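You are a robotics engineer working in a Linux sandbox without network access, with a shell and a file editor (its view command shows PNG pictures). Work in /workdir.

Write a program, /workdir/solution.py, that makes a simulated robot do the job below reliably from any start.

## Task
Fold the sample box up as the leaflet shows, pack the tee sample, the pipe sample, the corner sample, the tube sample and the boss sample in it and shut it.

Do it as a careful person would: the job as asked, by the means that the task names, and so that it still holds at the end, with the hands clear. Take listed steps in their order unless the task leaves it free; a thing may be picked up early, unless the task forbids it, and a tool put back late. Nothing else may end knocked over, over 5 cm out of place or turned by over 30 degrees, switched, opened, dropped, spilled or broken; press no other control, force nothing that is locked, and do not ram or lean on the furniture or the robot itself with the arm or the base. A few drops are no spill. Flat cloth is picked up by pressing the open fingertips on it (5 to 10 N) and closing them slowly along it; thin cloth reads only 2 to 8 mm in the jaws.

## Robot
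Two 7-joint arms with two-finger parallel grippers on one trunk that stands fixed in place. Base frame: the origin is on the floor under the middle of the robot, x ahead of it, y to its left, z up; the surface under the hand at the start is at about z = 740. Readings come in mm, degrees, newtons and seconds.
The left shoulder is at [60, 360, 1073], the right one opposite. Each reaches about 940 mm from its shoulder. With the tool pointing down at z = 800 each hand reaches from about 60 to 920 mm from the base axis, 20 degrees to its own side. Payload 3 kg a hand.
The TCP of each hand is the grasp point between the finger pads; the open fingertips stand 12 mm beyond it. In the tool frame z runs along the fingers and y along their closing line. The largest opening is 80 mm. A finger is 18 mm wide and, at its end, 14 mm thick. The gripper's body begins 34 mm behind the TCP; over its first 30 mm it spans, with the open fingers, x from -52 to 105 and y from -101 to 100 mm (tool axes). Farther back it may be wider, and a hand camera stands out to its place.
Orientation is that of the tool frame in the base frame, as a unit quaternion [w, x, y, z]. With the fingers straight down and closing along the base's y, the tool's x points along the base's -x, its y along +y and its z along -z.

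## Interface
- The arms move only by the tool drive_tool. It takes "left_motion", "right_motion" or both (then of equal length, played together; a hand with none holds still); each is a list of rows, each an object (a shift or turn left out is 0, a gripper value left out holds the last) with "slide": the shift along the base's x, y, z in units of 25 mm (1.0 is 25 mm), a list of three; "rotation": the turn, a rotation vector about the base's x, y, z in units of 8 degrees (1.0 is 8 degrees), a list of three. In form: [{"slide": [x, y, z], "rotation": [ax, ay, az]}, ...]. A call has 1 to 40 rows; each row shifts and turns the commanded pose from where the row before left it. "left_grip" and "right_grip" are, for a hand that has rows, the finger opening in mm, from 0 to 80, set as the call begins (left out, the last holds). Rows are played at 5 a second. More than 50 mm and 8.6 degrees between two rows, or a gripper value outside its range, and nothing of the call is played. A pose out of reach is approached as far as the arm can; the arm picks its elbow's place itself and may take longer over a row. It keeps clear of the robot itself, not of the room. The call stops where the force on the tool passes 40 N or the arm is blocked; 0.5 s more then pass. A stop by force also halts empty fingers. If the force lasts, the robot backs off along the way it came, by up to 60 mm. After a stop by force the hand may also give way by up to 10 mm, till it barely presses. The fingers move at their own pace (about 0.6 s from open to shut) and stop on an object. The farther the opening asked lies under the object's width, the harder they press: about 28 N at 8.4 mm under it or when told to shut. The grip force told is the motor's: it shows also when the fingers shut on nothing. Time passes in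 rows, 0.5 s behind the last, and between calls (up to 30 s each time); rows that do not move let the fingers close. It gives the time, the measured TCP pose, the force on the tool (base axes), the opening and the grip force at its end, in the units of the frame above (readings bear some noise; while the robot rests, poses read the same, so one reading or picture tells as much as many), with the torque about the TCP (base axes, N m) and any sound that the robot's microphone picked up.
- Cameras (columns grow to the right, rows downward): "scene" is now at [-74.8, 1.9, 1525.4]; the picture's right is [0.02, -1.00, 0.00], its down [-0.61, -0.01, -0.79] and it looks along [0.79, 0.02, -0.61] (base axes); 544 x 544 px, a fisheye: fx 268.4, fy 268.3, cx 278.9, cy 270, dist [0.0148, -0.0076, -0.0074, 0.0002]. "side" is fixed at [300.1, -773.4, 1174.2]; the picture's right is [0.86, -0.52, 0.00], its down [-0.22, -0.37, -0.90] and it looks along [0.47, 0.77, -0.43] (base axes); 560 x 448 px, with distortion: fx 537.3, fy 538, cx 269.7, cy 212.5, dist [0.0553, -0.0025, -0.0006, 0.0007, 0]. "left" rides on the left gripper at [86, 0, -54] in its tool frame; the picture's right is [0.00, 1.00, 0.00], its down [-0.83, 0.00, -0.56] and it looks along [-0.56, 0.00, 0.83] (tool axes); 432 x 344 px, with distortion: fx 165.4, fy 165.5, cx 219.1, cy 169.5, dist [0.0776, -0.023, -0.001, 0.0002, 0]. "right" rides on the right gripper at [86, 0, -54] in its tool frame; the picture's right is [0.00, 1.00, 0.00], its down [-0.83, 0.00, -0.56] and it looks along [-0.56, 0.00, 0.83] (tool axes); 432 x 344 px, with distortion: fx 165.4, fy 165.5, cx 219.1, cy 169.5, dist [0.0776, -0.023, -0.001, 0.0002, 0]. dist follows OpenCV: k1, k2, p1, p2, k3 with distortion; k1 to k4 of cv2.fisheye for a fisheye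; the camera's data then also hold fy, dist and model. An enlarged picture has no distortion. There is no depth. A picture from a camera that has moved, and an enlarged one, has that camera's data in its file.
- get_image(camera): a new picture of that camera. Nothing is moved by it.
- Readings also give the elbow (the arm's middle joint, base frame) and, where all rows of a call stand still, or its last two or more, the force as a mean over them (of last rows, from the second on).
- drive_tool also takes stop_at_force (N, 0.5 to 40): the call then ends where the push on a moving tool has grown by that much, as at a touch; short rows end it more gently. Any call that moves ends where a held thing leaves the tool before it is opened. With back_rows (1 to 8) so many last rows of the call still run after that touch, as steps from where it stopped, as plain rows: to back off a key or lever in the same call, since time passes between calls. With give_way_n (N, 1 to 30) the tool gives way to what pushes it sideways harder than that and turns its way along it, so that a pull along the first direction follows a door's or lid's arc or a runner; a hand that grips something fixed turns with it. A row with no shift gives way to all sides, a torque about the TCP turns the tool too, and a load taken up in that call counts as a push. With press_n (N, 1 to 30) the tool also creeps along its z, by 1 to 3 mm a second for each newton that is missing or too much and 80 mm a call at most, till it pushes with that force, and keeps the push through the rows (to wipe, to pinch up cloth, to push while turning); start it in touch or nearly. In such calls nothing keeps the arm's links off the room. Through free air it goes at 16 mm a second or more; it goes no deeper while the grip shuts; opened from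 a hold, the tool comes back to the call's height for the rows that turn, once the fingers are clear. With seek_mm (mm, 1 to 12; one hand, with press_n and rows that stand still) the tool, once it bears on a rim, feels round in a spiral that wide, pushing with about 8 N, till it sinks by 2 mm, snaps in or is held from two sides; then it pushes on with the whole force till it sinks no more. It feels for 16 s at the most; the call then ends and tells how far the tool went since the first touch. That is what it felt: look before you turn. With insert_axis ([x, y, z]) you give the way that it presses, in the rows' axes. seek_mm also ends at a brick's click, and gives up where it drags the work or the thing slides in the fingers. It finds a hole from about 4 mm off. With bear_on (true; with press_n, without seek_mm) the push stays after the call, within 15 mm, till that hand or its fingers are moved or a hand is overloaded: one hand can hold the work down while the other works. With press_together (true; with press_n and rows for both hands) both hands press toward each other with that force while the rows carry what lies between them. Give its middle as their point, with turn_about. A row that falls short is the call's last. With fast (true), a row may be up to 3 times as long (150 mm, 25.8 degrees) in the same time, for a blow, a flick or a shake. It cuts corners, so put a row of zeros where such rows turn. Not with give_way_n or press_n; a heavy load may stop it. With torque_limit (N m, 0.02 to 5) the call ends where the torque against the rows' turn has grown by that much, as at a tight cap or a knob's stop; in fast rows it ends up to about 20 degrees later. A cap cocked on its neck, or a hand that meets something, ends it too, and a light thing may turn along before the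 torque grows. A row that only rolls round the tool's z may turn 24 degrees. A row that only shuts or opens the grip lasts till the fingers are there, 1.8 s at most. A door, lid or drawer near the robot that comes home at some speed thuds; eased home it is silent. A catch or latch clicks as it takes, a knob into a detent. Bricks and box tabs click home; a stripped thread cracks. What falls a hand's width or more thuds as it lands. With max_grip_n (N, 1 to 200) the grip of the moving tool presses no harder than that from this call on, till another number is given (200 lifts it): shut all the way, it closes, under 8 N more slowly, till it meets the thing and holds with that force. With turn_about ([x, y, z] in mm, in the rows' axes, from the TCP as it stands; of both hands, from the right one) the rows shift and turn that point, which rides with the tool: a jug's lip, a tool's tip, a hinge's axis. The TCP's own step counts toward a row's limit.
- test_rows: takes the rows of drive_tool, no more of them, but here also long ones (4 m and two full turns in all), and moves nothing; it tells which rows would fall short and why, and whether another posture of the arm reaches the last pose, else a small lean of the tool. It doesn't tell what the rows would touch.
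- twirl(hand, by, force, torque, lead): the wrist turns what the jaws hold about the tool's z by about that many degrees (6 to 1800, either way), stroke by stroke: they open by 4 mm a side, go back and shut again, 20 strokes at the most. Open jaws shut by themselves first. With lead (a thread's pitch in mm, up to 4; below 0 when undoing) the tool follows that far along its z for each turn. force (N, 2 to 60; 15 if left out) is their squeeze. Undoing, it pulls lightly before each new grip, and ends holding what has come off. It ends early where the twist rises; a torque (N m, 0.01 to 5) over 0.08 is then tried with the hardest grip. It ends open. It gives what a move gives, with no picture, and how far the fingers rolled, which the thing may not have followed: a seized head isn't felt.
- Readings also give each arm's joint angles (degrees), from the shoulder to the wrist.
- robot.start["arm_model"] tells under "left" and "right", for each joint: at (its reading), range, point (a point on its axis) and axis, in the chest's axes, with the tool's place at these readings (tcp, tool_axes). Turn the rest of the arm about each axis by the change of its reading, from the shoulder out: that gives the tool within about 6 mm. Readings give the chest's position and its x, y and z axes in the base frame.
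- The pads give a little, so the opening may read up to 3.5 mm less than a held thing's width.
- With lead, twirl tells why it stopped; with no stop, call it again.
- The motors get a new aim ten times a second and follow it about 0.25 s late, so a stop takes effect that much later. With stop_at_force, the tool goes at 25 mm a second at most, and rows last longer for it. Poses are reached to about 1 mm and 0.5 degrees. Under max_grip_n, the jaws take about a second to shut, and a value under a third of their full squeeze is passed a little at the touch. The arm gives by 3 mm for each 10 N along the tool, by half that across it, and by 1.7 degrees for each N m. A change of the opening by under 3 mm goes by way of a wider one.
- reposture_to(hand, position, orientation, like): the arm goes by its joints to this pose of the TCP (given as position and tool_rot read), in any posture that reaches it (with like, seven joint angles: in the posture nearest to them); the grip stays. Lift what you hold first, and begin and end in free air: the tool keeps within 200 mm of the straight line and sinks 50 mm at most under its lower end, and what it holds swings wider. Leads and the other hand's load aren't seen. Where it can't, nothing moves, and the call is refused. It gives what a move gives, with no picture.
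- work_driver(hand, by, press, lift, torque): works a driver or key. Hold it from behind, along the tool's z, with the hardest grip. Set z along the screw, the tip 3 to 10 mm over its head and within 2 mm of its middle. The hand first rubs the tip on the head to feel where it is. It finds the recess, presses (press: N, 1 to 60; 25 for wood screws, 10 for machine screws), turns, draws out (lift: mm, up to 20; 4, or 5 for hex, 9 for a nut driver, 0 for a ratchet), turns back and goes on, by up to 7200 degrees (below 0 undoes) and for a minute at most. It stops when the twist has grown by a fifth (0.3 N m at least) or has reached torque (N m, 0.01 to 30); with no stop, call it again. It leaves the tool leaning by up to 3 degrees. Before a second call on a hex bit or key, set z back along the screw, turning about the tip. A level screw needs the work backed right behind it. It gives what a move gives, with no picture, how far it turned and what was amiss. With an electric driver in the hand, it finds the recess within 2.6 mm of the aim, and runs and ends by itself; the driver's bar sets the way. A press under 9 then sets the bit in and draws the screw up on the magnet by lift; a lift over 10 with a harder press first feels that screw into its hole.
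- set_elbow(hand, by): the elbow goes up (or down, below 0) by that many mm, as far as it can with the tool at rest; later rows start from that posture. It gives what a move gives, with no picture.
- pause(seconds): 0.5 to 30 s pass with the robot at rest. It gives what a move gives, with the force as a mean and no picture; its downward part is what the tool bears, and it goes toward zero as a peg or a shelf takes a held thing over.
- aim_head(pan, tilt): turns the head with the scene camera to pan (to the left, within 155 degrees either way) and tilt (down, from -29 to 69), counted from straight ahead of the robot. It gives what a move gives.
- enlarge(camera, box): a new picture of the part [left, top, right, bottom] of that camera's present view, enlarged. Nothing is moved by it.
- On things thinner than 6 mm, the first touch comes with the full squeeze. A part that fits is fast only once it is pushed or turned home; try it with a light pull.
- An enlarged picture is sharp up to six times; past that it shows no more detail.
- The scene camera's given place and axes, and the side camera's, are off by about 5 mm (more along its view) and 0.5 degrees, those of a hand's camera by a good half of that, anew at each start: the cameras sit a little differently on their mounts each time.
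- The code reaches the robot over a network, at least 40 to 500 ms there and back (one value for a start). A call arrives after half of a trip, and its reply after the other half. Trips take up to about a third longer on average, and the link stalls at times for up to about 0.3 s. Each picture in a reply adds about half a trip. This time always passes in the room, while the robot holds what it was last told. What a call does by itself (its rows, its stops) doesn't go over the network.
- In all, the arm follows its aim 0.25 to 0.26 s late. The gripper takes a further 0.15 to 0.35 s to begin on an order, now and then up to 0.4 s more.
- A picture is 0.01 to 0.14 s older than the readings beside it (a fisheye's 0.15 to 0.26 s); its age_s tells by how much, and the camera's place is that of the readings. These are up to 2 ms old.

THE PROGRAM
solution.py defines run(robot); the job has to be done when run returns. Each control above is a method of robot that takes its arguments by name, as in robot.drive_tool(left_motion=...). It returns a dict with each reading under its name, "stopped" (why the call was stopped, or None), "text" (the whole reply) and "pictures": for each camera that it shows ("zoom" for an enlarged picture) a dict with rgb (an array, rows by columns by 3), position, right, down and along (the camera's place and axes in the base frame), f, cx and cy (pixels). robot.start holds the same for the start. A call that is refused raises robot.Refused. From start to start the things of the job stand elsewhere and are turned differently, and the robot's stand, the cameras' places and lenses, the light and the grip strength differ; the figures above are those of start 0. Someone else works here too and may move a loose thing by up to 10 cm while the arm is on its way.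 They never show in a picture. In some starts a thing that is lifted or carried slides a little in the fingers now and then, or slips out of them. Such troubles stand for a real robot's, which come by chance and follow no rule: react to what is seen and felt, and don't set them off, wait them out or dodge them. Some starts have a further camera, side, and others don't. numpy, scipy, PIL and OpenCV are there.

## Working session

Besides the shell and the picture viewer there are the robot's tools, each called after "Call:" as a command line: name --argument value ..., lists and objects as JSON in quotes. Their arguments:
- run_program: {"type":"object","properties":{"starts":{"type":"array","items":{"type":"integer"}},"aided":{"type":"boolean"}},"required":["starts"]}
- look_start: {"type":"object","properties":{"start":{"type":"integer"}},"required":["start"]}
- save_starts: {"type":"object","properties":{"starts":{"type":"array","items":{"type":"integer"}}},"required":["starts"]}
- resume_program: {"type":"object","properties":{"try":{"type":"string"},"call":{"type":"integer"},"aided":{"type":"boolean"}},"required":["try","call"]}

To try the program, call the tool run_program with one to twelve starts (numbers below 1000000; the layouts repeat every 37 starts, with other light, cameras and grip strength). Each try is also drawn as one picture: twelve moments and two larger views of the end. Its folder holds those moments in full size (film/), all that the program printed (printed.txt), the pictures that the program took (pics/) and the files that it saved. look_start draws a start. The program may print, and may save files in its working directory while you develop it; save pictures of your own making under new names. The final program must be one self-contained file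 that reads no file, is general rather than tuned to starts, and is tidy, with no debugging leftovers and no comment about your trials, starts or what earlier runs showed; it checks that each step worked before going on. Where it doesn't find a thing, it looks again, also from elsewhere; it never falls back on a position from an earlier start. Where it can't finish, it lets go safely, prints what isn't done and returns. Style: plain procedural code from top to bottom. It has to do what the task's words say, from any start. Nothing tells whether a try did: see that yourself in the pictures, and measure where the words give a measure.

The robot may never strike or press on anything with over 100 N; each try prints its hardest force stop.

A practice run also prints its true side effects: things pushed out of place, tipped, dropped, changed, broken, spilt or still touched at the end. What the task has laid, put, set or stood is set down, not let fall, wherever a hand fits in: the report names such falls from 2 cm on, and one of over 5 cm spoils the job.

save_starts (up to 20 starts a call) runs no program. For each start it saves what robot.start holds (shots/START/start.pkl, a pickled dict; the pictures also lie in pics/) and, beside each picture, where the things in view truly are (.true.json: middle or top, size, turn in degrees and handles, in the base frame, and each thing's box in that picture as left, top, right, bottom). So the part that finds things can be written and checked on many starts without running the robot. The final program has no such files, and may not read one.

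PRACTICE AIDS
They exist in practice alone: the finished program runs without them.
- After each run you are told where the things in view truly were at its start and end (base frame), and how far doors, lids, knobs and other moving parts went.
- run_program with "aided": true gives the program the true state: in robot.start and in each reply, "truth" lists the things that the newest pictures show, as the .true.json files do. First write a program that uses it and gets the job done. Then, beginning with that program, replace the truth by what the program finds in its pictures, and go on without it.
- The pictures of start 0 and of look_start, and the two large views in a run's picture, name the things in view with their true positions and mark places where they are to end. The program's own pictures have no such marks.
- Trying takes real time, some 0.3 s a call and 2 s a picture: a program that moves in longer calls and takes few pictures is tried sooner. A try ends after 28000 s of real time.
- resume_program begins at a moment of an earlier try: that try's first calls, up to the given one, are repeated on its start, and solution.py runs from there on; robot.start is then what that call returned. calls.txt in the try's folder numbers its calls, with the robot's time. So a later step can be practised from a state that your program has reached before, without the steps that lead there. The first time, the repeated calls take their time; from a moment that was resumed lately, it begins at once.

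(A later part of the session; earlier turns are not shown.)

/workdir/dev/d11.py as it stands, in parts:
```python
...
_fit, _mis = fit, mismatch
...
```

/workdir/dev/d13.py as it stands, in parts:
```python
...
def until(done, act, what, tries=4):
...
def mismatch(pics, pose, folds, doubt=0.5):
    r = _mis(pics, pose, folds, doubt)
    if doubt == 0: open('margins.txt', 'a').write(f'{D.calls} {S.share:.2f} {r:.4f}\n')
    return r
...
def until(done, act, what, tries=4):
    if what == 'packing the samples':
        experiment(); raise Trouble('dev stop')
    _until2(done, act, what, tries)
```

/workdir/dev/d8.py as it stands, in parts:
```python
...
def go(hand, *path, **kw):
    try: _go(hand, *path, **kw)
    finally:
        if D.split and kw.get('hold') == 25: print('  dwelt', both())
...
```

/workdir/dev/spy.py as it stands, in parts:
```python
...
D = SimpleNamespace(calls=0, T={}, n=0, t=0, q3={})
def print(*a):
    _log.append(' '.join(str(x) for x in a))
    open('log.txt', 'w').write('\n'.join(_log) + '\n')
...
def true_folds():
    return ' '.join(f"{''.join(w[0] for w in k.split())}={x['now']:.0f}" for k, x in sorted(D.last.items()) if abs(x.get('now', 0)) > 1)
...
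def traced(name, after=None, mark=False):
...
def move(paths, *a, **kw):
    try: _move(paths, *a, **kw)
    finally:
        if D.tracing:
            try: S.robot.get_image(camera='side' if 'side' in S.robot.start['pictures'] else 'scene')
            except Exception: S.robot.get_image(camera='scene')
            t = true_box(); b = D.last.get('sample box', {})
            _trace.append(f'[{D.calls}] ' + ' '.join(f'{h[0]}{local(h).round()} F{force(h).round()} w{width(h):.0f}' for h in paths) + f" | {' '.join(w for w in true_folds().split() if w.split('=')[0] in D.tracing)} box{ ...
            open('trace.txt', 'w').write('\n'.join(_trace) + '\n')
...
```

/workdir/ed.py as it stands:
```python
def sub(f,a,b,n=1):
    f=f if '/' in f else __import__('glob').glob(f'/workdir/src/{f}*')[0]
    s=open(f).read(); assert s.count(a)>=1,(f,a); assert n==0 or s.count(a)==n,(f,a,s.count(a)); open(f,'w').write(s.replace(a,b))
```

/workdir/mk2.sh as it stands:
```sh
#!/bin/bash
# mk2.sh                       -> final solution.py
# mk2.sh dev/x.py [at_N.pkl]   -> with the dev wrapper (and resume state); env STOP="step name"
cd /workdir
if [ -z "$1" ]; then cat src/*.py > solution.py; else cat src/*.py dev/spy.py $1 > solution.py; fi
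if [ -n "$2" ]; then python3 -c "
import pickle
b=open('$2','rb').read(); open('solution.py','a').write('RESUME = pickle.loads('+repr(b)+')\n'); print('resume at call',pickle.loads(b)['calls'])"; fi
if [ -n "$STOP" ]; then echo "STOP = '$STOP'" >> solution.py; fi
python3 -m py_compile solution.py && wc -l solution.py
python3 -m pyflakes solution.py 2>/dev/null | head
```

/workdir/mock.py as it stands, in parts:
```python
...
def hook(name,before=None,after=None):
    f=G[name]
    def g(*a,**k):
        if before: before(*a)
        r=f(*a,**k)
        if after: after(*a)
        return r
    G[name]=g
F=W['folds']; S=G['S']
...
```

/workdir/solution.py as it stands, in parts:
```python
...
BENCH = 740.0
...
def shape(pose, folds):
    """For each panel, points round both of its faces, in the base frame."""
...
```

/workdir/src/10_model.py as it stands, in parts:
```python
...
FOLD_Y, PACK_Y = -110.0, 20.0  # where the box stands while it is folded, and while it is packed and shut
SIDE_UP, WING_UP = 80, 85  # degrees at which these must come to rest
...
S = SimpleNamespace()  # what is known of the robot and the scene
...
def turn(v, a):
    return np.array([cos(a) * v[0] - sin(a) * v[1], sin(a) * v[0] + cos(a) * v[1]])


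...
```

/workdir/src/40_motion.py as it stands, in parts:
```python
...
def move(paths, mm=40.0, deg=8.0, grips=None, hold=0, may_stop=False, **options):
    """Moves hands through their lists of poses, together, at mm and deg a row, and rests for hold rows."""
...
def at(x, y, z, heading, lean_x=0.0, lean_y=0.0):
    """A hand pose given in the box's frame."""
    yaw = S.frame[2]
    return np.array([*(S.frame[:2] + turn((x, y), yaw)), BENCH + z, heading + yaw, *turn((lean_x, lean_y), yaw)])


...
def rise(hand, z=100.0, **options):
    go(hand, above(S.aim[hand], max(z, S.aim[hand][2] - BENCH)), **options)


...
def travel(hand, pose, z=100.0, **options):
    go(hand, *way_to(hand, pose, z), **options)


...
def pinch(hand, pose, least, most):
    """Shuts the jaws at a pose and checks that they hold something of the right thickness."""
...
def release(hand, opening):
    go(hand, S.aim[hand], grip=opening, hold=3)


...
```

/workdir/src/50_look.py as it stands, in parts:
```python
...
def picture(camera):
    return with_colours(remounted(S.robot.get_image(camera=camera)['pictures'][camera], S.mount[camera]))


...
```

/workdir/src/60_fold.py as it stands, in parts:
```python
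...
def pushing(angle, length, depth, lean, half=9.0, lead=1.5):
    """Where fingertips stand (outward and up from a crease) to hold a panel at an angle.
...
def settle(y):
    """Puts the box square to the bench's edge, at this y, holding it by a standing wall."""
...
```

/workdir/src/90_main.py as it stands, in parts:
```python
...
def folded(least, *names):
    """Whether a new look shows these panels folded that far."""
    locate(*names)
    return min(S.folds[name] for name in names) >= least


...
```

```bash
cd /workdir; for s in 119 121 122; do echo == $s; grep -E "^\[" runs/076_start$s/log.txt | cut -c1-200; done; ls runs/076_start119 | grep side | tail -22 | tr '\n' ' '
```

```text
== 119
[264] tipped l[ 1. 85. 23.] F[ 1.  -1.   2.4] r[  -0. -381.  131.] F[-0.2 -0.1  0.2] | fw=90 box [2. 4. 0.] 14
[267] under l[ 1. 85. 23.] F[-0.4  1.1  3.2] r[  -0. -301.   99.] F[-0.3 -1.2 -1.2] | fw=90 l=3 box [2. 4. 0.] 14
[269] 40 l[ 1. 80. 23.] F[-1.5  1.4  5. ] r[  -1. -268.  137.] F[ 0.3 -0.3 -1.2] | fw=90 l=14 lf=3 box [2. 1. 0.] 2
[271] 90 l[ 1. 80. 23.] F[0.1 0.  5. ] r[ -1. -90. 226.] F[-0.4 -0.3  0.1] | fw=90 l=11 lf=3 box [2. 1. 0.] 1
[273] 95 l[ 1. 80. 23.] F[-1.5  0.1  8.7] r[  1. -70. 226.] F[-0.1 -0.5  0.3] | fw=90 l=11 lf=3 box [2. 1. 0.] 1
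[275] 100 l[ 1. 80. 23.] F[-0.1  1.   4.6] r[  0. -50. 222.] F[-0.7 -0.9 -0.1] | fw=90 l=11 lf=3 box [2. 1. 0.] 1
[277] free l[ 1. 80. 23.] F[0.7 0.1 5.5] r[  -0. -302.  103.] F[-0.7 -0.1 -0.4] | fw=90 lf=1 box [3. 2. 0.] 0
[279] risen l[ 1. 80. 23.] F[-0.9  0.7  4.5] r[  -0. -302.  229.] F[ 0.8 -0.2  0.4] | fw=90 lf=1 box [3. 2. 0.] 0
[282] z100 l[ 1. 80. 23.] F[-0.2  0.1  3.4] r[  -1. -231.   98.] F[-0.4 -0.4 -0.3] | fw=90 l=-1 lf=1 box [3. 2. 0.] 0
[284] z50 l[ 1. 80. 23.] F[0.3 0.  3.9] r[   0. -231.   51.] F[-0.1  0.  -0.1] | fw=90 l=-3 lf=1 box [3. 2. 0.] 0
[286] z6 l[ 1. 80. 23.] F[-1.3  1.4  4.8] r[  -1. -231.    7.] F[ 0.2  0.  -0.4] | fw=90 l=-3 lf=1 box [3. 2. 0.] 0
[288] let up l[ 1. 80. 23.] F[0.4 0.9 6.2] r[   1. -232.  130.] F[0.5 0.9 0.8] | fw=90 l=-3 lf=1 box [3. 2. 0.] 0
[291] flat l[ 1. 80. 23.] F[-0.6 -0.3  5.6] r[   1. -171.    5.] F[0.8 0.7 0.2] | bw=2 fw=90 l=-3 box [2. 2. 0.] 0
[293] let up l[ 1. 80. 23.] F[0.5 0.  3.4] r[   1. -232.  131.] F[ 0.  -0.2 -0.2] | fw=90 l=-3 lf=1 box [2. 2. 0.] 0
[296] over 8 l[ 1. 83. 23.] F[ 0.5 -0.4  4.3] r[  -1. -290.    8.] F[0.7 0.3 0.2] | fw=90 l=-3 lf=1 box [2. 3. 0.] 7
[299] let up l[ 1. 80. 23.] F[0.6 0.1 3.1] r[  -1. -290.  130.] F[-0.2  0.1  0.1] | fw=90 l=-2 lf=1 box [2. 1. 0.] 0
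[302] over 16 l[ 1. 86. 23.] F[-0.5 -1.6  0.1] r[  -0. -289.    8.] F[0.3 0.5 1.9] | fw=90 l=-3 lf=3 box [ 1.  5. -1.] 15
[305] let up l[ 1. 80. 23.] F[-1.9 -0.2  4.3] r[  -0. -289.  130.] F[ 0.3  0.1 -0.9] | fw=90 lf=1 box [2. 1. 0.] 0
[308] over 24 l[ 1. 89. 22.] F[ 1.  -0.7  4.2] r[  -0. -289.    9.] F[-0.2  0.   2.7] | fw=90 l=-4 lf=4 box [2. 9. 0.] 22
[311] let up l[ 0. 80. 23.] F[ 0.1  0.4 -0.3] r[  -1. -289.  130.] F[-0.3  0.1  0.2] | fw=90 lf=1 box [1. 2. 0.] 0
[314] end l[  1.  80. 100.] F[-0.1 -0.7  0.3] r[  -1. -289.  130.] F[ 0.9 -0.1 -0.3] | fw=90 lf=1 box [1. 2. 0.] 0
== 121
[261] tipped l[-2. 85. 22.] F[-0.5  0.2  0.1] r[  -0. -379.  130.] F[ 0.2 -0.6 -1. ] | fw=90 box [1. 4. 1.] 14
[264] under l[-2. 85. 22.] F[-1.   0.4 -0.2] r[  -0. -300.  100.] F[-0.5 -0.1  0.3] | fw=90 l=3 box [1. 4. 1.] 14
[266] 40 l[-2. 79. 23.] F[ 0.2  0.7 -0.6] r[  -1. -266.  136.] F[-0.8 -1.3 -0.3] | fw=90 l=15 lf=3 box [2. 1. 1.] 1
[268] 90 l[-2. 79. 23.] F[ 0.4  1.1 -0.8] r[  0. -89. 226.] F[ 0.2 -1.2 -0.6] | fw=90 l=11 lf=3 box [ 2. -0.  1.] 1
[270] 95 l[-2. 79. 23.] F[-0.3  1.2  0. ] r[ -0. -69. 225.] F[ 0.4 -0.8  0.8] | fw=90 l=10 lf=3 box [2. 1. 1.] 1
[272] 100 l[-2. 79. 23.] F[-0.4 -0.4 -0.6] r[ -0. -50. 223.] F[-0.1 -0.4  0. ] | fw=90 l=11 lf=3 box [2. 1. 1.] 1
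[274] free l[-2. 79. 23.] F[ 0.4 -0.4 -0.2] r[  -0. -302.  103.] F[ 1.1  0.6 -0.3] | fw=90 lf=1 box [2. 1. 1.] 0
[276] risen l[-2. 79. 23.] F[0.4 0.  0.4] r[  -0. -301.  229.] F[-0.4 -0.6 -0.5] | fw=90 lf=1 box [2. 1. 1.] 0
[279] z100 l[-2. 79. 23.] F[-0.6  0.1  0.4] r[   0. -231.  100.] F[0.6 0.2 0.6] | fw=90 lf=1 box [2. 1. 1.] 0
[281] z50 l[-2. 79. 23.] F[0.2 0.3 0.2] r[   1. -231.   49.] F[0.1 0.2 0.3] | fw=90 l=-3 lf=1 box [2. 1. 1.] 0
[283] z6 l[-2. 79. 23.] F[-1.3  0.6  0.5] r[   1. -231.    6.] F[-0.4 -0.5  1.2] | fw=90 l=-3 lf=1 box [2. 1. 1.] 0
[285] let up l[-2. 79. 23.] F[-0.8 -0.3  0. ] r[  -0. -231.  130.] F[-0.5 -1.2 -0.4] | fw=90 l=-3 lf=1 box [2. 1. 1.] 0
[288] flat l[-2. 79. 23.] F[ 0.3 -1.   0. ] r[  -1. -171.    4.] F[0.2 0.4 0.9] | fw=90 box [2. 1. 1.] 0
[290] let up l[-2. 79. 23.] F[0.1 0.2 0.5] r[  -0. -231.  130.] F[ 0.7 -0.9 -0.5] | fw=90 lf=1 box [2. 1. 1.] 0
[293] over 8 l[-1. 82. 22.] F[0.1 0.  0.6] r[  -1. -290.    7.] F[ 0.4  0.7 -0.1] | fw=90 l=-3 lf=1 box [2. 1. 1.] 7
[296] let up l[-2. 79. 23.] F[0.5 0.1 0.4] r[  -1. -290.  130.] F[-0.8  0.  -0.1] | fw=90 l=-2 lf=1 box [1. 1. 1.] 0
[299] over 16 l[ 0. 85. 22.] F[ 0.1 -2.1 -0.3] r[  -1. -289.    8.] F[0.  0.4 0.7] | fw=90 l=-3 lf=3 box [ 2.  4. -0.] 14
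[302] let up l[ 0. 78. 22.] F[-0.1 -1.1 -0.3] r[  -0. -290.  130.] F[0.1 0.4 0.3] | fw=90 lf=1 box [ 3. -0. -0.] 0
[305] over 24 l[ 0. 88. 22.] F[ 0.2  0.2 -0.2] r[  -1. -290.    9.] F[0.6 1.3 2.3] | fw=90 l=-4 lf=4 box [ 2.  8. -0.] 22
[308] let up l[ 1. 79. 23.] F[0.4 0.4 2.5] r[  -0. -290.  131.] F[-0.3 -0.3  0. ] | fw=90 lf=1 box [ 3. -0. -0.] 0
[311] end l[ -0.  78. 101.] F[-0.5  0.1 -0.2] r[  -0. -290.  131.] F[-0.1  0.   0.4] | fw=90 lf=1 box [ 3. -0. -0.] 0
== 122
[272] tipped l[-1. 85. 22.] F[-0.7 -0.5  0.3] r[  -0. -379.  130.] F[-1.1  0.4 -0.1] | fw=90 box [-1.  4.  0.] 15
[275] under l[-1. 85. 22.] F[ 0.5  0.2 -0.8] r[  -1. -299.  100.] F[-0.8 -0.9  0.3] | fw=90 l=3 box [-1.  4.  0.] 15
[277] 40 l[-1. 79. 22.] F[0.9 0.  0. ] r[  -0. -266.  136.] F[-0.6 -1.7 -0.3] | fw=90 l=15 lf=3 box [ 0. -0.  0.] 1
[279] 90 l[-1. 79. 22.] F[ 0.7  0.  -0.2] r[ -1. -89. 226.] F[-0.3 -0.4  0.8] | fw=90 l=13 lf=3 box [-1. -0. -1.] 1
[281] 95 l[-1. 79. 22.] F[ 0.1  2.  -0.9] r[ -0. -68. 225.] F[ 0.3 -1.1 -0.3] | fw=90 l=13 lf=3 box [-1. -0. -1.] 1
[283] 100 l[-1. 79. 21.] F[0.3 0.5 0.2] r[ -0. -48. 222.] F[ 0.5 -1.3  0.5] | fw=90 l=12 lf=3 box [-1.  1. -1.] 0
[285] free l[-1. 79. 22.] F[-0.2  0.   1.2] r[  -1. -300.  104.] F[-0.1 -0.5  0. ] | fw=90 l=2 lf=1 box [-1.  1. -1.] 0
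[287] risen l[-1. 79. 22.] F[-0.2  1.2 -0.1] r[  -0. -300.  230.] F[-0.8  0.8  0.2] | fw=90 lf=1 box [-1.  1. -1.] 0
[290] z100 l[-1. 79. 22.] F[0.2 0.9 0. ] r[  -1. -230.   99.] F[ 0.4  0.  -0.4] | fw=90 lf=1 box [-1. -0. -1.] 0
[292] z50 l[-1. 79. 22.] F[-0.2  0.4  0.3] r[  -0. -232.   51.] F[-0.3 -0.7  1. ] | fw=90 lf=1 box [-1. -0. -1.] 0
[294] z6 l[-1. 79. 22.] F[-0.6 -0.4 -0.2] r[  -1. -231.    6.] F[0.  0.5 0.2] | fw=90 lf=1 box [-1. -0. -1.] 0
[296] let up l[-1. 79. 22.] F[-0.2  0.2 -0.2] r[   0. -231.  130.] F[ 0.  -0.3  0.5] | fw=90 lf=1 box [-1. -0. -1.] 0
[299] flat l[-1. 79. 22.] F[ 0.6 -0.8 -0.6] r[   0. -171.    5.] F[0.8 0.5 0.3] | bw=2 fw=90 box [-1. -0. -1.] 0
[301] let up l[-1. 79. 22.] F[ 0.2  0.1 -0.7] r[   0. -232.  131.] F[0.3 0.6 0.3] | fw=90 lf=1 box [-1. -0. -1.] 0
[304] over 8 l[-1. 83. 23.] F[-1.1 -0.1 -0.6] r[  -0. -290.    9.] F[ 0.1  0.3 -0.2] | fw=90 l=-1 lf=1 box [0. 2. 0.] 7
[307] let up l[-0. 79. 22.] F[-0.7 -0.4  0.3] r[  -0. -291.  131.] F[-0.4 -0.2 -0.5] | fw=90 lf=1 box [0. 1. 0.] 0
[310] over 16 l[-1. 86. 23.] F[0.3 0.6 0.2] r[   0. -291.    9.] F[ 0.  -0.1  1.6] | fw=90 l=-1 lf=2 box [-1.  5. -1.] 15
[313] let up l[-0. 79. 22.] F[-0.4  0.4  0.6] r[   0. -291.  131.] F[-0.2 -0.5 -0.3] | fw=90 lf=1 box [0. 1. 0.] 0
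[316] over 24 l[-0. 89. 22.] F[-0.7 -0.3  0.8] r[  -0. -290.    9.] F[-0.2  0.7  1.9] | fw=90 l=-3 lf=2 box [ 0.  9. -1.] 22
[319] let up l[ 0. 79. 22.] F[-0.3 -0.5  0.4] r[   0. -291.  131.] F[-0.2 -0.2 -0.3] | fw=90 lf=1 box [ 0.  1. -1.] 0
[322] end l[-1. 80. 99.] F[-0.2  0.5  0.2] r[   0. -291.  131.] F[ 1.5 -0.1  0.2] | fw=90 lf=1 box [ 0.  1. -1.] 0
p0286_side.pkl p0286_side.png p0288_side.pkl p0288_side.png p0291_side.pkl p0291_side.png p0293_side.pkl p0293_side.png p0296_side.pkl p0296_side.png p0299_side.pkl p0299_side.png p0302_side.pkl p0302_side.png p0305_side.pkl p0305_side.png p0308_side.pkl p0308_side.png p0311_side.pkl p0311_side.png p0314_side.pkl p0314_side.png 
```

```bash
cd /workdir && cat sheet.py; python3 - <<'E'
import cv2,glob,numpy as np
fs=sorted(glob.glob('runs/076_start119/p0*_side.png'))
print([f[-13:-9] for f in fs])
ims=[]
for f in fs[:20]:
    im=cv2.imread(f)[60:360,100:480].copy(); cv2.putText(im,f[-13:-9],(5,20),0,0.6,(0,0,255),2); ims.append(im)
while len(ims)%5: ims.append(ims[0]*0)
cv2.imwrite('pics/s.png',np.vstack([np.hstack(ims[i:i+5]) for i in range(0,len(ims),5)]))
E
```

```text
import sys,glob,os
from PIL import Image,ImageDraw
# sheet.py pattern [cols] [width] [rundir]
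d=sys.argv[4] if len(sys.argv)>4 else sorted(glob.glob('/workdir/runs/*'),key=os.path.getmtime)[-1]
fs=[]
for p in sys.argv[1].split(','): fs+=sorted(glob.glob(d+'/'+p))
cols=int(sys.argv[2]) if len(sys.argv)>2 else 3; w=int(sys.argv[3]) if len(sys.argv)>3 else 480
h=int(w*.8); rows=(len(fs)+cols-1)//cols
if not fs: sys.exit()
W=Image.new('RGB',(cols*w,rows*h))
for i,f in enumerate(fs):
    im=Image.open(f).convert('RGB'); k=min(w/im.width,h/im.height); im=im.resize((int(im.width*k),int(im.height*k)),Image.LANCZOS).point(lambda v:255*(v/255)**.75)
    ImageDraw.Draw(im).text((3,3),os.path.basename(f),fill=(255,255,0))
    W.paste(im,((i%cols)*w,(i//cols)*h))
W.save('/workdir/pics/s.png'); print(d,len(fs))
['0264', '0267', '0269', '0271', '0273', '0275', '0277', '0279', '0282', '0284', '0286', '0288', '0291', '0293', '0296', '0299', '0302', '0305', '0308', '0311', '0314']
```

View /workdir/pics/s.png

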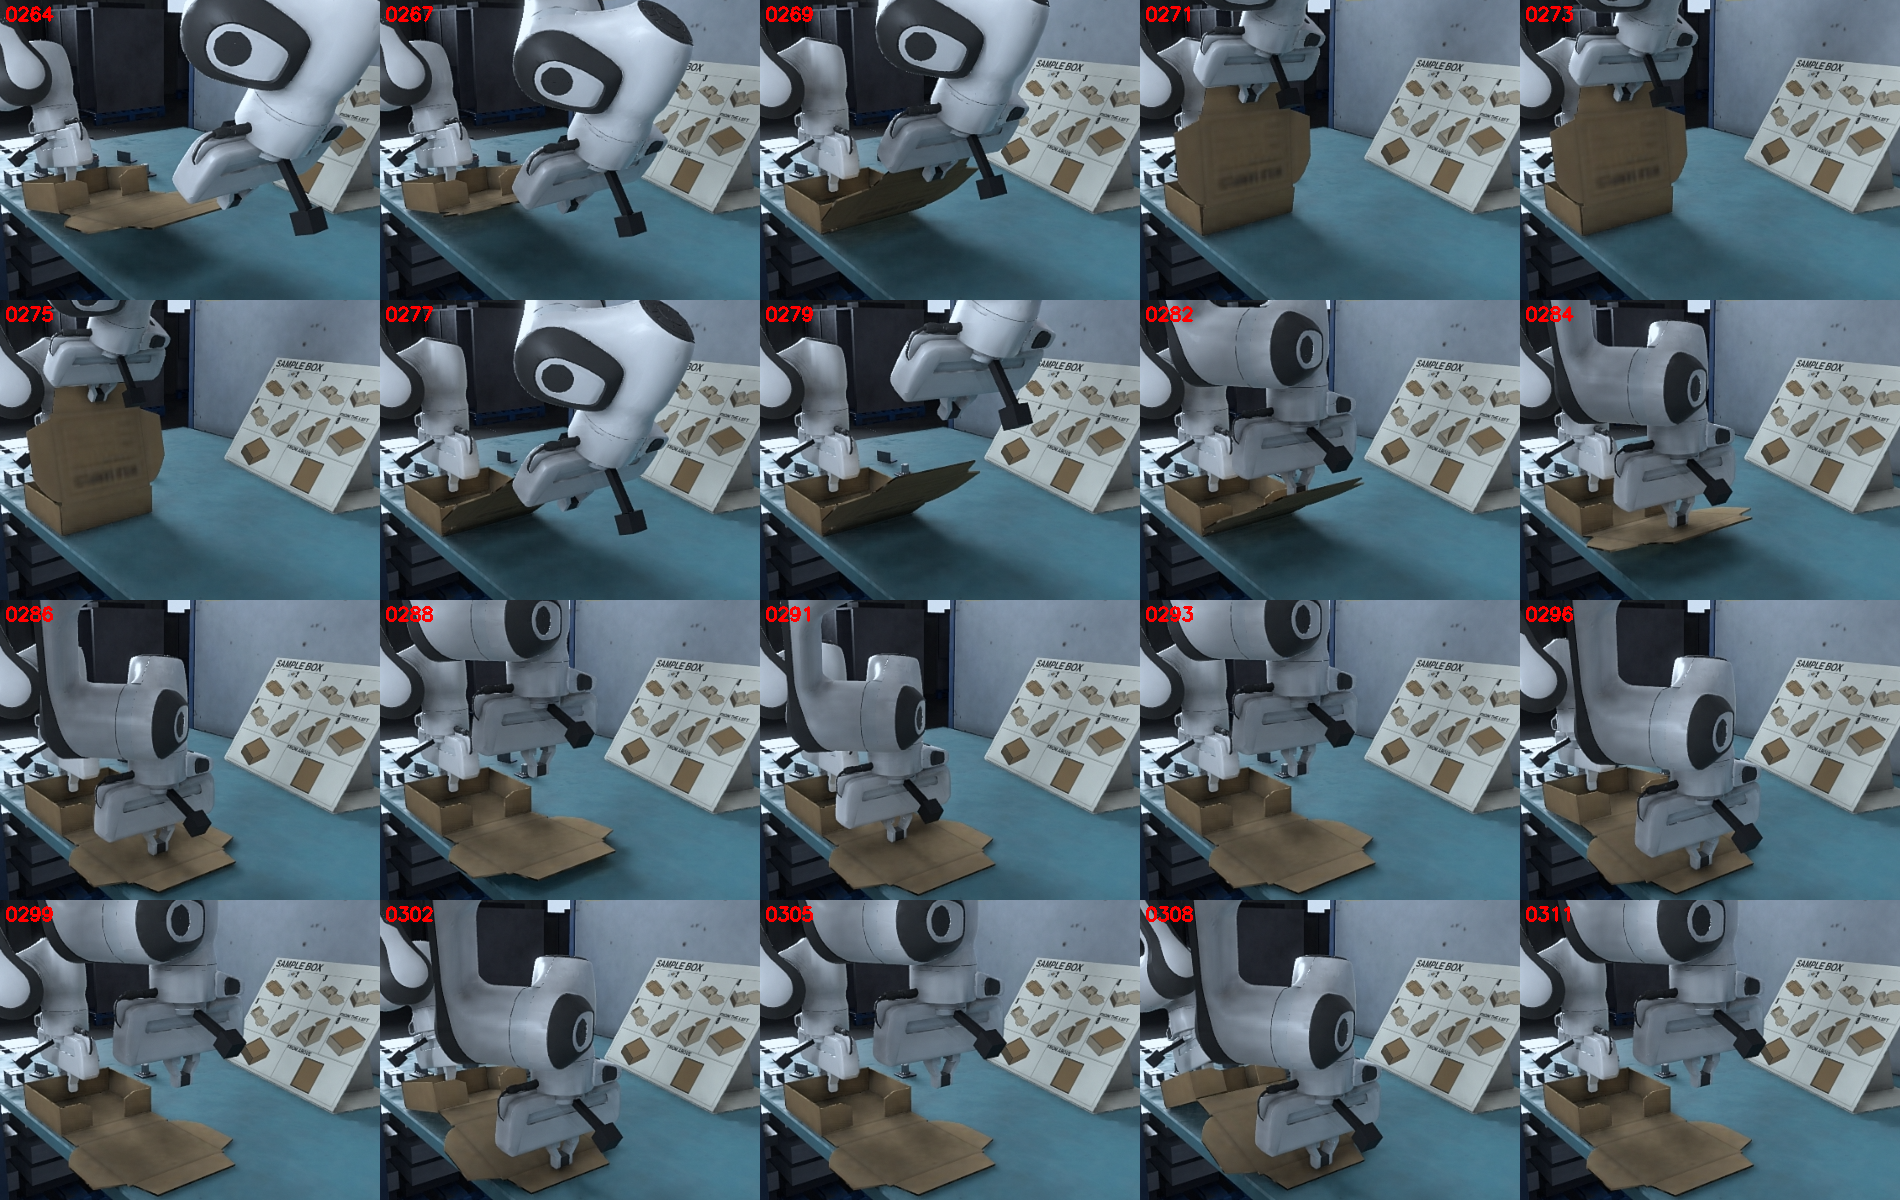

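```bash
cd /workdir && python3 - <<'E'
from ed import sub
sub('60', '''def crease_flap():''', '''def holding_front(tilt=0.0):
    """Where the left hand holds the front wall with the tray tipped forward about it."""
    y, z = turn((-4.5, 22), -tilt)
    return at(0, 83 + y, z, 180, 0, tilt)


def hold_front():
    travel('left', holding_front(), grip=30)
    pinch('left', holding_front(), 6, 13)


def raise_back():
    """The left hand tips the tray, so that a right finger gets under the flap's end and raises the back wall."""
    def raising(angle, tilt=0.0, lead=1.5):
        y, z = turn((-164.5, 1.5), -tilt)
        u, up = pushing(angle, 246, np.interp(angle, [20, 60], [26, 16]), 32, lead=lead)
        return at(0, 83 + y - u, z + up, 270, 0, -32)

    go('left', *[holding_front(tilt) for tilt in (5, 10, 15)], mm=4, deg=2.5, hold=2)
    go('right', raising(11, 15, -20), hold=1)
    go('right', raising(11, 15, 0), raising(15, 15), raising(20, 15), mm=8, hold=1)
    tilts = (12, 9, 6, 3, 0)
    move({'left': [holding_front(tilt) for tilt in tilts],
          'right': [raising(40 - tilt * 4 / 3, tilt) for tilt in tilts]}, mm=12, hold=1)
    go('right', *[raising(angle) for angle in range(43, 104, 5)], mm=22, hold=8)
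    pics, upright = [picture('right')], {**S.folds, 'back': 90, 'lid': 14}
    S.back_raised = mismatch(pics, S.box, upright) < mismatch(pics, S.box, S.folds)
    go('right', *[raising(angle, 0, 0) for angle in range(95, 29, -5)], raising(30, 0, -25), mm=22, hold=1)


def back_wall():
    """Folds the back wall up. It springs back, and the lid is laid on the bench for its wings to be folded."""
    settle(PACK_Y)
    travel('right', at(0, -380, 130, 270, 0, -32), 165, grip=0)
    hold_front()
    if S.folds['back'] < LID_DOWN:
        raise_back()
    travel('right', at(0, -231, 200, 270), 200)
    go('right', at(0, -231, 20, 270), mm=15)
    go('right', at(0, -170, 8, 270), at(0, -170, 4, 270), mm=10, hold=25)
    rise('right', mm=15)
    release('left', 30)
    rise('left')


def crease_flap():''')
sub('60', '''        travel('left', at(0, 78.5, 22, 180), grip=30)
        pinch('left', at(0, 78.5, 22, 180), 6, 13)
''', '''        hold_front()
''')
sub('10', '''SIDE_UP, WING_UP = 80, 85  # degrees at which these must come to rest''', '''SIDE_UP, WING_UP, LID_DOWN = 80, 85, 8  # degrees at which these must come to rest''')
sub('50', "name.endswith(('side', 'wing', 'flap'))", "name.endswith(('side', 'back', 'wing', 'flap'))")
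sub('90', '''        until(all_packed, pack_sample, 'packing the samples', 14)
''', '''        until(lambda: not folded(LID_DOWN, 'back') and S.back_raised, back_wall, 'folding the back wall up')
''')
sub('90', '''        until(lid_shut, shut_lid,''', '''        until(all_packed, pack_sample, 'packing the samples', 14)
        until(lid_shut, shut_lid,''')
sub('90', "S.folds, S.clicks, S.surveyed = {}, 0, False", "S.folds, S.clicks, S.surveyed, S.back_raised = {}, 0, False, False")
sub('70', "'a sample is not to be seen'", "'no sample is to be seen within reach'")
E
sed -n 60,140p mock.py
```

```text
    def enlarge(s,camera,box):
        pic=s.camera(camera); assert box[2]>box[0] and box[3]>box[1]
        k=pic['rgb'].shape[1]/max(box[2]-box[0],box[3]-box[1])/1.2
        z=dict(pic,f=pic['f']*k,fy=pic['fy']*k,cx=(pic['cx']-box[0])*k,cy=(pic['cy']-box[1])*k)
        return dict(t=s.t,pictures={'zoom':s.draw(z)})
def hook(name,before=None,after=None):
    f=G[name]
    def g(*a,**k):
        if before: before(*a)
        r=f(*a,**k)
        if after: after(*a)
        return r
    G[name]=g
F=W['folds']; S=G['S']
hook('hover',after=lambda h,x,y,*a:(x,y)==(0,-10) and W['box'].__setitem__(0,L['edge']+108))
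hook('hook_side',after=lambda:F.update({'near side':82})); hook('carry_box',after=lambda *a:W.update(box=S.box.copy()))
hook('fold_over',after=lambda h,c,way,l,*a:F.update({{(0,51.5):'far side',(180,51.5):'near side',(270,42.9):'flap',(0,43.2):'far wing',(180,43.2):'near wing'}[way,l]:{51.5:82,42.9:59,43.2:94}[l]}))
hook('twist_ear',after=lambda h,n:F.update({n:90})); hook('seat_tabs',before=lambda:F.update(front=90,rim=79,inner=100))
hook('shut_lid',after=lambda:F.update(back=90,lid=90,flap=90))
t=time.time(); G['run'](Robot()); print('mock time',round(time.time()-t))
if '_log' in G: print(''.join(open('log.txt').readlines()[-int((sys.argv+[6])[1]):]))
```

```bash
cd /workdir && python3 - <<'E'
s=open('mock.py').read()
s=s.replace("hook('shut_lid'","hook('raise_back',before=lambda:F.update(back=90,lid=14),after=lambda:F.update(back=0,lid=0))\nhook('shut_lid'")
open('mock.py','w').write(s)
s=open('dev/spy.py').read()
s=s.replace("""t{b.get('tilt')}")""","""t{b.get('tilt')} lidz {D.last.get('lid', {}).get('centre', [0, 0, 0])[2] - BENCH:.0f}")""")
open('dev/spy.py','w').write(s)
s=open('dev/d11.py').read()
s+='''
TRACE = {'shut_lid'}
def mismatch(pics, pose, folds, doubt=0.5):
    r = _mis(pics, pose, folds, doubt)
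    if doubt == 0: open('margins.txt', 'a').write(f'{D.calls} {S.share:.2f} {r:.4f}\\n')
    if len(pics) == 1 and pics[0]['rgb'].shape[0] == 344: print(f"   [{D.calls}] raised? back={folds.get('back')} {r:.2f}")
    return r
traced('all_packed', lambda r: print('      ', true_folds(), 'lidz', D.last.get('lid', {}).get('centre', [0, 0, 0])[2] - BENCH) if len(S.packed) in (0, 5) else None)
'''
open('dev/d14.py','w').write(s)
E
./mk2.sh && python3 mock.py 2; awk 'length>120' solution.py; ./mk2.sh dev/d14.py
```

```text
1232 solution.py
The box is folded, packed and shut.
mock time 19
1376 solution.py
```

Call:
run_program --starts '[119,121,122,101]' --aided true

```text
start 119: the program ran to its end; ended at 1241 s after 559 calls; force stops 0; side effects: none; picture: runs/077_start119/film.png
truly, at the start (base frame, mm): sample box middle [617.0, -108.0, 741.0], turned -152.0 degrees; tee sample middle [569.0, 293.0, 755.0], turned 105.0 degrees; sample box inside top [617.0, -110.0, 743.0], turned -152.0 degrees; pipe sample middle [870.0, 105.0, 755.0], turned 86.0 degrees; corner sample middle [801.0, 279.0, 755.0], turned 107.0 degrees; tube sample middle [731.0, 193.0, 755.0], turned 90.0 degrees; boss sample middle [598.0, 130.0, 754.0], turned -25.0 degrees; sample box right side middle [513.0, -163.0, 741.0], turned to 0.0 degrees (shut 90.0, open 0.0); sample box right front ear middle [463.0, -68.0, 741.0], turned to -0.0 degrees (shut 90.0, open 0.0); sample box front wall middle [567.0, -13.0, 741.0], turned to -0.0 degrees (shut 90.0, open 0.0); sample box right back ear middle [563.0, -257.0, 741.0], turned to 0.0 degrees (shut 90.0, open 0.0); sample box back wall middle [667.0, -203.0, 741.0], turned to -0.0 degrees (shut 90.0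, open 0.0); sample box wall top middle [553.0, 12.0, 741.0], turned to -0.0 degrees (shut 90.0, open 0.0); sample box inner wall middle [540.0, 37.0, 741.0], turned to -0.0 degrees (shut 90.0, open 0.0); sample box left side middle [720.0, -54.0, 741.0], turned to 0.0 degrees (shut 90.0, open 0.0); sample box left front ear middle [670.0, 41.0, 741.0], turned to -0.0 degrees (shut 90.0, open 0.0)
truly, at the end (base frame, mm): sample box middle [554.0, 21.0, 741.0], turned 180.0 degrees
truly, parts that move: sample box right side turns from 90 (shut) to 0 (open) degrees: 0 at the start, 0 to 142.5 on the way, 89.2 at the end; sample box right front ear turns from 90 (shut) to 0 (open) degrees: -0 at the start, -17.6 to 155.7 on the way, 89.6 at the end; sample box front wall turns from 90 (shut) to 0 (open) degrees: -0 at the start, -1.2 to 90.7 on the way, 89.5 at the end; sample box right back ear turns from 90 (shut) to 0 (open) degrees: 0 at the start, -17.5 to 155.4 on the way, 89.7 at the end; sample box back wall turns from 90 (shut) to 0 (open) degrees: -0 at the start, -0.3 to 90.5 on the way, 87.5 at the end; sample box wall top turns from 90 (shut) to 0 (open) degrees: -0 at the start, -0.1 to 97.6 on the way, 80.9 at the end; sample box inner wall turns from 90 (shut) to 0 (open) degrees: -0 at the start, -0 to 109.6 on the way, 98.2 at the end; sample box left side turns from 90 (shut) to 0 (open) degrees: 0 at the start, 0 to 144.4 on the way, 90.3 at the end

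start 121: the program ran to its end; ended at 1300 s after 533 calls; force stops 0; side effects: none; picture: runs/077_start121/film.png
truly, at the start (base frame, mm): sample box middle [580.0, -180.0, 741.0], turned -178.0 degrees; tee sample middle [473.0, 99.0, 755.0], turned 21.0 degrees; sample box inside top [580.0, -182.0, 743.0], turned -178.0 degrees; pipe sample middle [426.0, 270.0, 755.0], turned 73.0 degrees; corner sample middle [703.0, 52.0, 755.0], turned 73.0 degrees; tube sample middle [616.0, 116.0, 755.0], turned -82.0 degrees; boss sample middle [539.0, 154.0, 754.0], turned 12.0 degrees; sample box right side middle [463.0, -185.0, 741.0], turned to 0.0 degrees (shut 90.0, open 0.0); sample box right back ear middle [468.0, -292.0, 741.0], turned to 0.0 degrees (shut 90.0, open 0.0); sample box back wall middle [584.0, -288.0, 741.0], turned to -0.0 degrees (shut 90.0, open 0.0); sample box right front ear middle [458.0, -78.0, 741.0], turned to -0.0 degrees (shut 90.0, open 0.0); sample box front wall middle [575.0, -73.0, 741.0], turned to -0.0 degrees (shut 90.0, open 0.0); sample box right lid wing middle [482.0, -397.0, 741.0], turned to 0.0 degrees (shut 90.0, open 0.0); sample box wall top middle [574.0, -44.0, 741.0], turned to -0.0 degrees (shut 90.0, open 0.0); sample box lid middle [589.0, -390.0, 741.0], turned to 0.0 degrees (shut 90.0, open 0.0); sample box inner wall middle [573.0, -16.0, 741.0], turned to -0.0 degrees (shut 90.0, open 0.0)
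truly, at the end (base frame, mm): sample box middle [452.0, 22.0, 741.0], turned 180.0 degrees
truly, parts that move: sample box right side turns from 90 (shut) to 0 (open) degrees: 0 at the start, 0 to 141.1 on the way, 89.4 at the end; sample box right back ear turns from 90 (shut) to 0 (open) degrees: 0 at the start, -13.4 to 155.6 on the way, 89.7 at the end; sample box back wall turns from 90 (shut) to 0 (open) degrees: -0 at the start, -1 to 90.5 on the way, 87.6 at the end; sample box right front ear turns from 90 (shut) to 0 (open) degrees: -0 at the start, -13.5 to 155.1 on the way, 89.6 at the end; sample box front wall turns from 90 (shut) to 0 (open) degrees: -0 at the start, -0.3 to 90.8 on the way, 89.5 at the end; sample box right lid wing turns from 90 (shut) to 0 (open) degrees: 0 at the start, 0 to 165.4 on the way, 97.6 at the end; sample box wall top turns from 90 (shut) to 0 (open) degrees: -0 at the start, -0.2 to 96.5 on the way, 80.5 at the end; sample box lid turns from 90 (shut) to 0 (open) degrees: 0 at the start, -1.1 to 93.2 on the way, 93.2 at the end

start 122: the program ran to its end; ended at 1165 s after 547 calls; force stops 0; side effects: none; picture: runs/077_start122/film.png
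truly, at the start (base frame, mm): sample box middle [663.0, -128.0, 741.0], turned -169.0 degrees; tee sample middle [593.0, 220.0, 755.0], turned 122.0 degrees; sample box inside top [663.0, -129.0, 743.0], turned -169.0 degrees; pipe sample middle [604.0, 100.0, 755.0], turned 138.0 degrees; corner sample middle [726.0, 157.0, 755.0], turned -55.0 degrees; tube sample middle [789.0, 94.0, 755.0], turned 98.0 degrees; boss sample middle [590.0, 329.0, 754.0], turned 9.0 degrees; sample box right side middle [548.0, -150.0, 741.0], turned to 0.0 degrees (shut 90.0, open 0.0); sample box back wall middle [683.0, -233.0, 741.0], turned to -0.0 degrees (shut 90.0, open 0.0); sample box right back ear middle [568.0, -255.0, 741.0], turned to 0.0 degrees (shut 90.0, open 0.0); sample box front wall middle [643.0, -22.0, 741.0], turned to -0.0 degrees (shut 90.0, open 0.0); sample box right front ear middle [528.0, -44.0, 741.0], turned to -0.0 degrees (shut 90.0, open 0.0); sample box left side middle [778.0, -106.0, 741.0], turned to 0.0 degrees (shut 90.0, open 0.0); sample box lid middle [702.0, -333.0, 741.0], turned to 0.0 degrees (shut 90.0, open 0.0); sample box right lid wing middle [598.0, -357.0, 741.0], turned to 0.0 degrees (shut 90.0, open 0.0); sample box wall top middle [637.0, 6.0, 741.0], turned to -0.0 degrees (shut 90.0, open 0.0)
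truly, at the end (base frame, mm): sample box middle [605.0, 20.0, 741.0], turned -179.0 degrees
truly, parts that move: sample box right side turns from 90 (shut) to 0 (open) degrees: 0 at the start, 0 to 141.8 on the way, 89.2 at the end; sample box back wall turns from 90 (shut) to 0 (open) degrees: -0 at the start, -1 to 90.5 on the way, 87.5 at the end; sample box right back ear turns from 90 (shut) to 0 (open) degrees: 0 at the start, -14.9 to 154.8 on the way, 89.6 at the end; sample box front wall turns from 90 (shut) to 0 (open) degrees: -0 at the start, -0.2 to 90.8 on the way, 89.5 at the end; sample box right front ear turns from 90 (shut) to 0 (open) degrees: -0 at the start, -15 to 155.4 on the way, 89.6 at the end; sample box left side turns from 90 (shut) to 0 (open) degrees: 0 at the start, 0 to 142.8 on the way, 90.2 at the end; sample box lid turns from 90 (shut) to 0 (open) degrees: 0 at the start, -0.9 to 92.1 on the way, 92.1 at the end; sample box right lid wing turns from 90 (shut) to 0 (open) degrees: 0 at the start, 0 to 156.4 on the way, 90.1 at the end

start 101: the program ran to its end; ended at 1053 s after 427 calls; force stops 0; side effects: none; picture: runs/077_start101/film.png
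truly, at the start (base frame, mm): sample box middle [655.0, -171.0, 741.0], turned -2.0 degrees; tee sample middle [825.0, 211.0, 755.0], turned -133.0 degrees; sample box inside top [655.0, -170.0, 743.0], turned -2.0 degrees; pipe sample middle [540.0, 134.0, 755.0], turned 10.0 degrees; corner sample middle [893.0, 156.0, 755.0], turned -178.0 degrees; tube sample middle [566.0, 206.0, 755.0], turned -105.0 degrees; boss sample middle [671.0, 203.0, 754.0], turned 173.0 degrees; sample box left side middle [538.0, -167.0, 741.0], turned to 0.0 degrees (shut 90.0, open 0.0); sample box back wall middle [659.0, -64.0, 741.0], turned to -0.0 degrees (shut 90.0, open 0.0); sample box left back ear middle [542.0, -61.0, 741.0], turned to 0.0 degrees (shut 90.0, open 0.0); sample box front wall middle [651.0, -279.0, 741.0], turned to -0.0 degrees (shut 90.0, open 0.0); sample box left front ear middle [534.0, -275.0, 741.0], turned to -0.0 degrees (shut 90.0, open 0.0); sample box wall top middle [650.0, -308.0, 741.0], turned to -0.0 degrees (shut 90.0, open 0.0); sample box right side middle [772.0, -176.0, 741.0], turned to 0.0 degrees (shut 90.0, open 0.0); sample box right back ear middle [776.0, -69.0, 741.0], turned to 0.0 degrees (shut 90.0, open 0.0); sample box lid middle [662.0, 38.0, 741.0], turned to 0.0 degrees (shut 90.0, open 0.0)
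truly, at the end (base frame, mm): sample box middle [606.0, 19.0, 741.0], turned 180.0 degrees; tee sample middle [825.0, 211.0, 755.0], turned -133.0 degrees; sample box inside top [606.0, 17.0, 743.0], turned 180.0 degrees; pipe sample middle [649.0, 272.0, 755.0], turned 29.0 degrees; corner sample middle [798.0, 394.0, 755.0], turned -174.0 degrees; tube sample middle [756.0, 272.0, 755.0], turned -90.0 degrees; boss sample middle [548.0, 291.0, 754.0], turned -180.0 degrees; sample box wall top middle [607.0, 97.0, 793.0], turned to 82.2 degrees (shut 90.0, open 0.0); sample box inner wall middle [607.0, 94.0, 768.0], turned to 96.9 degrees (shut 90.0, open 0.0); sample box right back ear middle [543.0, -59.0, 768.0], turned to 90.6 degrees (shut 90.0, open 0.0); sample box left back ear middle [669.0, -60.0, 767.0], turned to 89.8 degrees (shut 90.0, open 0.0); sample box left side middle [698.0, 19.0, 767.0], turned to 90.2 degrees (shut 90.0, open 0.0); sample box right side middle [514.0, 19.0, 767.0], turned to 88.8 degrees (shut 90.0, open 0.0); sample box front wall middle [607.0, 101.0, 767.0], turned to 89.5 degrees (shut 90.0, open 0.0); sample box left front ear middle [669.0, 97.0, 767.0], turned to 89.6 degrees (shut 90.0, open 0.0); sample box right front ear middle [544.0, 97.0, 768.0], turned to 89.6 degrees (shut 90.0, open 0.0)
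truly, parts that move: sample box left side turns from 90 (shut) to 0 (open) degrees: 0 at the start, 0 to 144.3 on the way, 90.2 at the end; sample box back wall turns from 90 (shut) to 0 (open) degrees: -0 at the start, -0.9 to 9.1 on the way, 8.2 at the end; sample box left back ear turns from 90 (shut) to 0 (open) degrees: 0 at the start, -22.2 to 154.2 on the way, 89.8 at the end; sample box front wall turns from 90 (shut) to 0 (open) degrees: -0 at the start, -0 to 90.7 on the way, 89.5 at the end; sample box left front ear turns from 90 (shut) to 0 (open) degrees: -0 at the start, -22.3 to 154.8 on the way, 89.6 at the end; sample box wall top turns from 90 (shut) to 0 (open) degrees: -0 at the start, -0.2 to 97.6 on the way, 82.2 at the end; sample box right side turns from 90 (shut) to 0 (open) degrees: 0 at the start, 0 to 146.2 on the way, 88.8 at the end; sample box right back ear turns from 90 (shut) to 0 (open) degrees: 0 at the start, -27.7 to 155.8 on the way, 90.6 at the end
```

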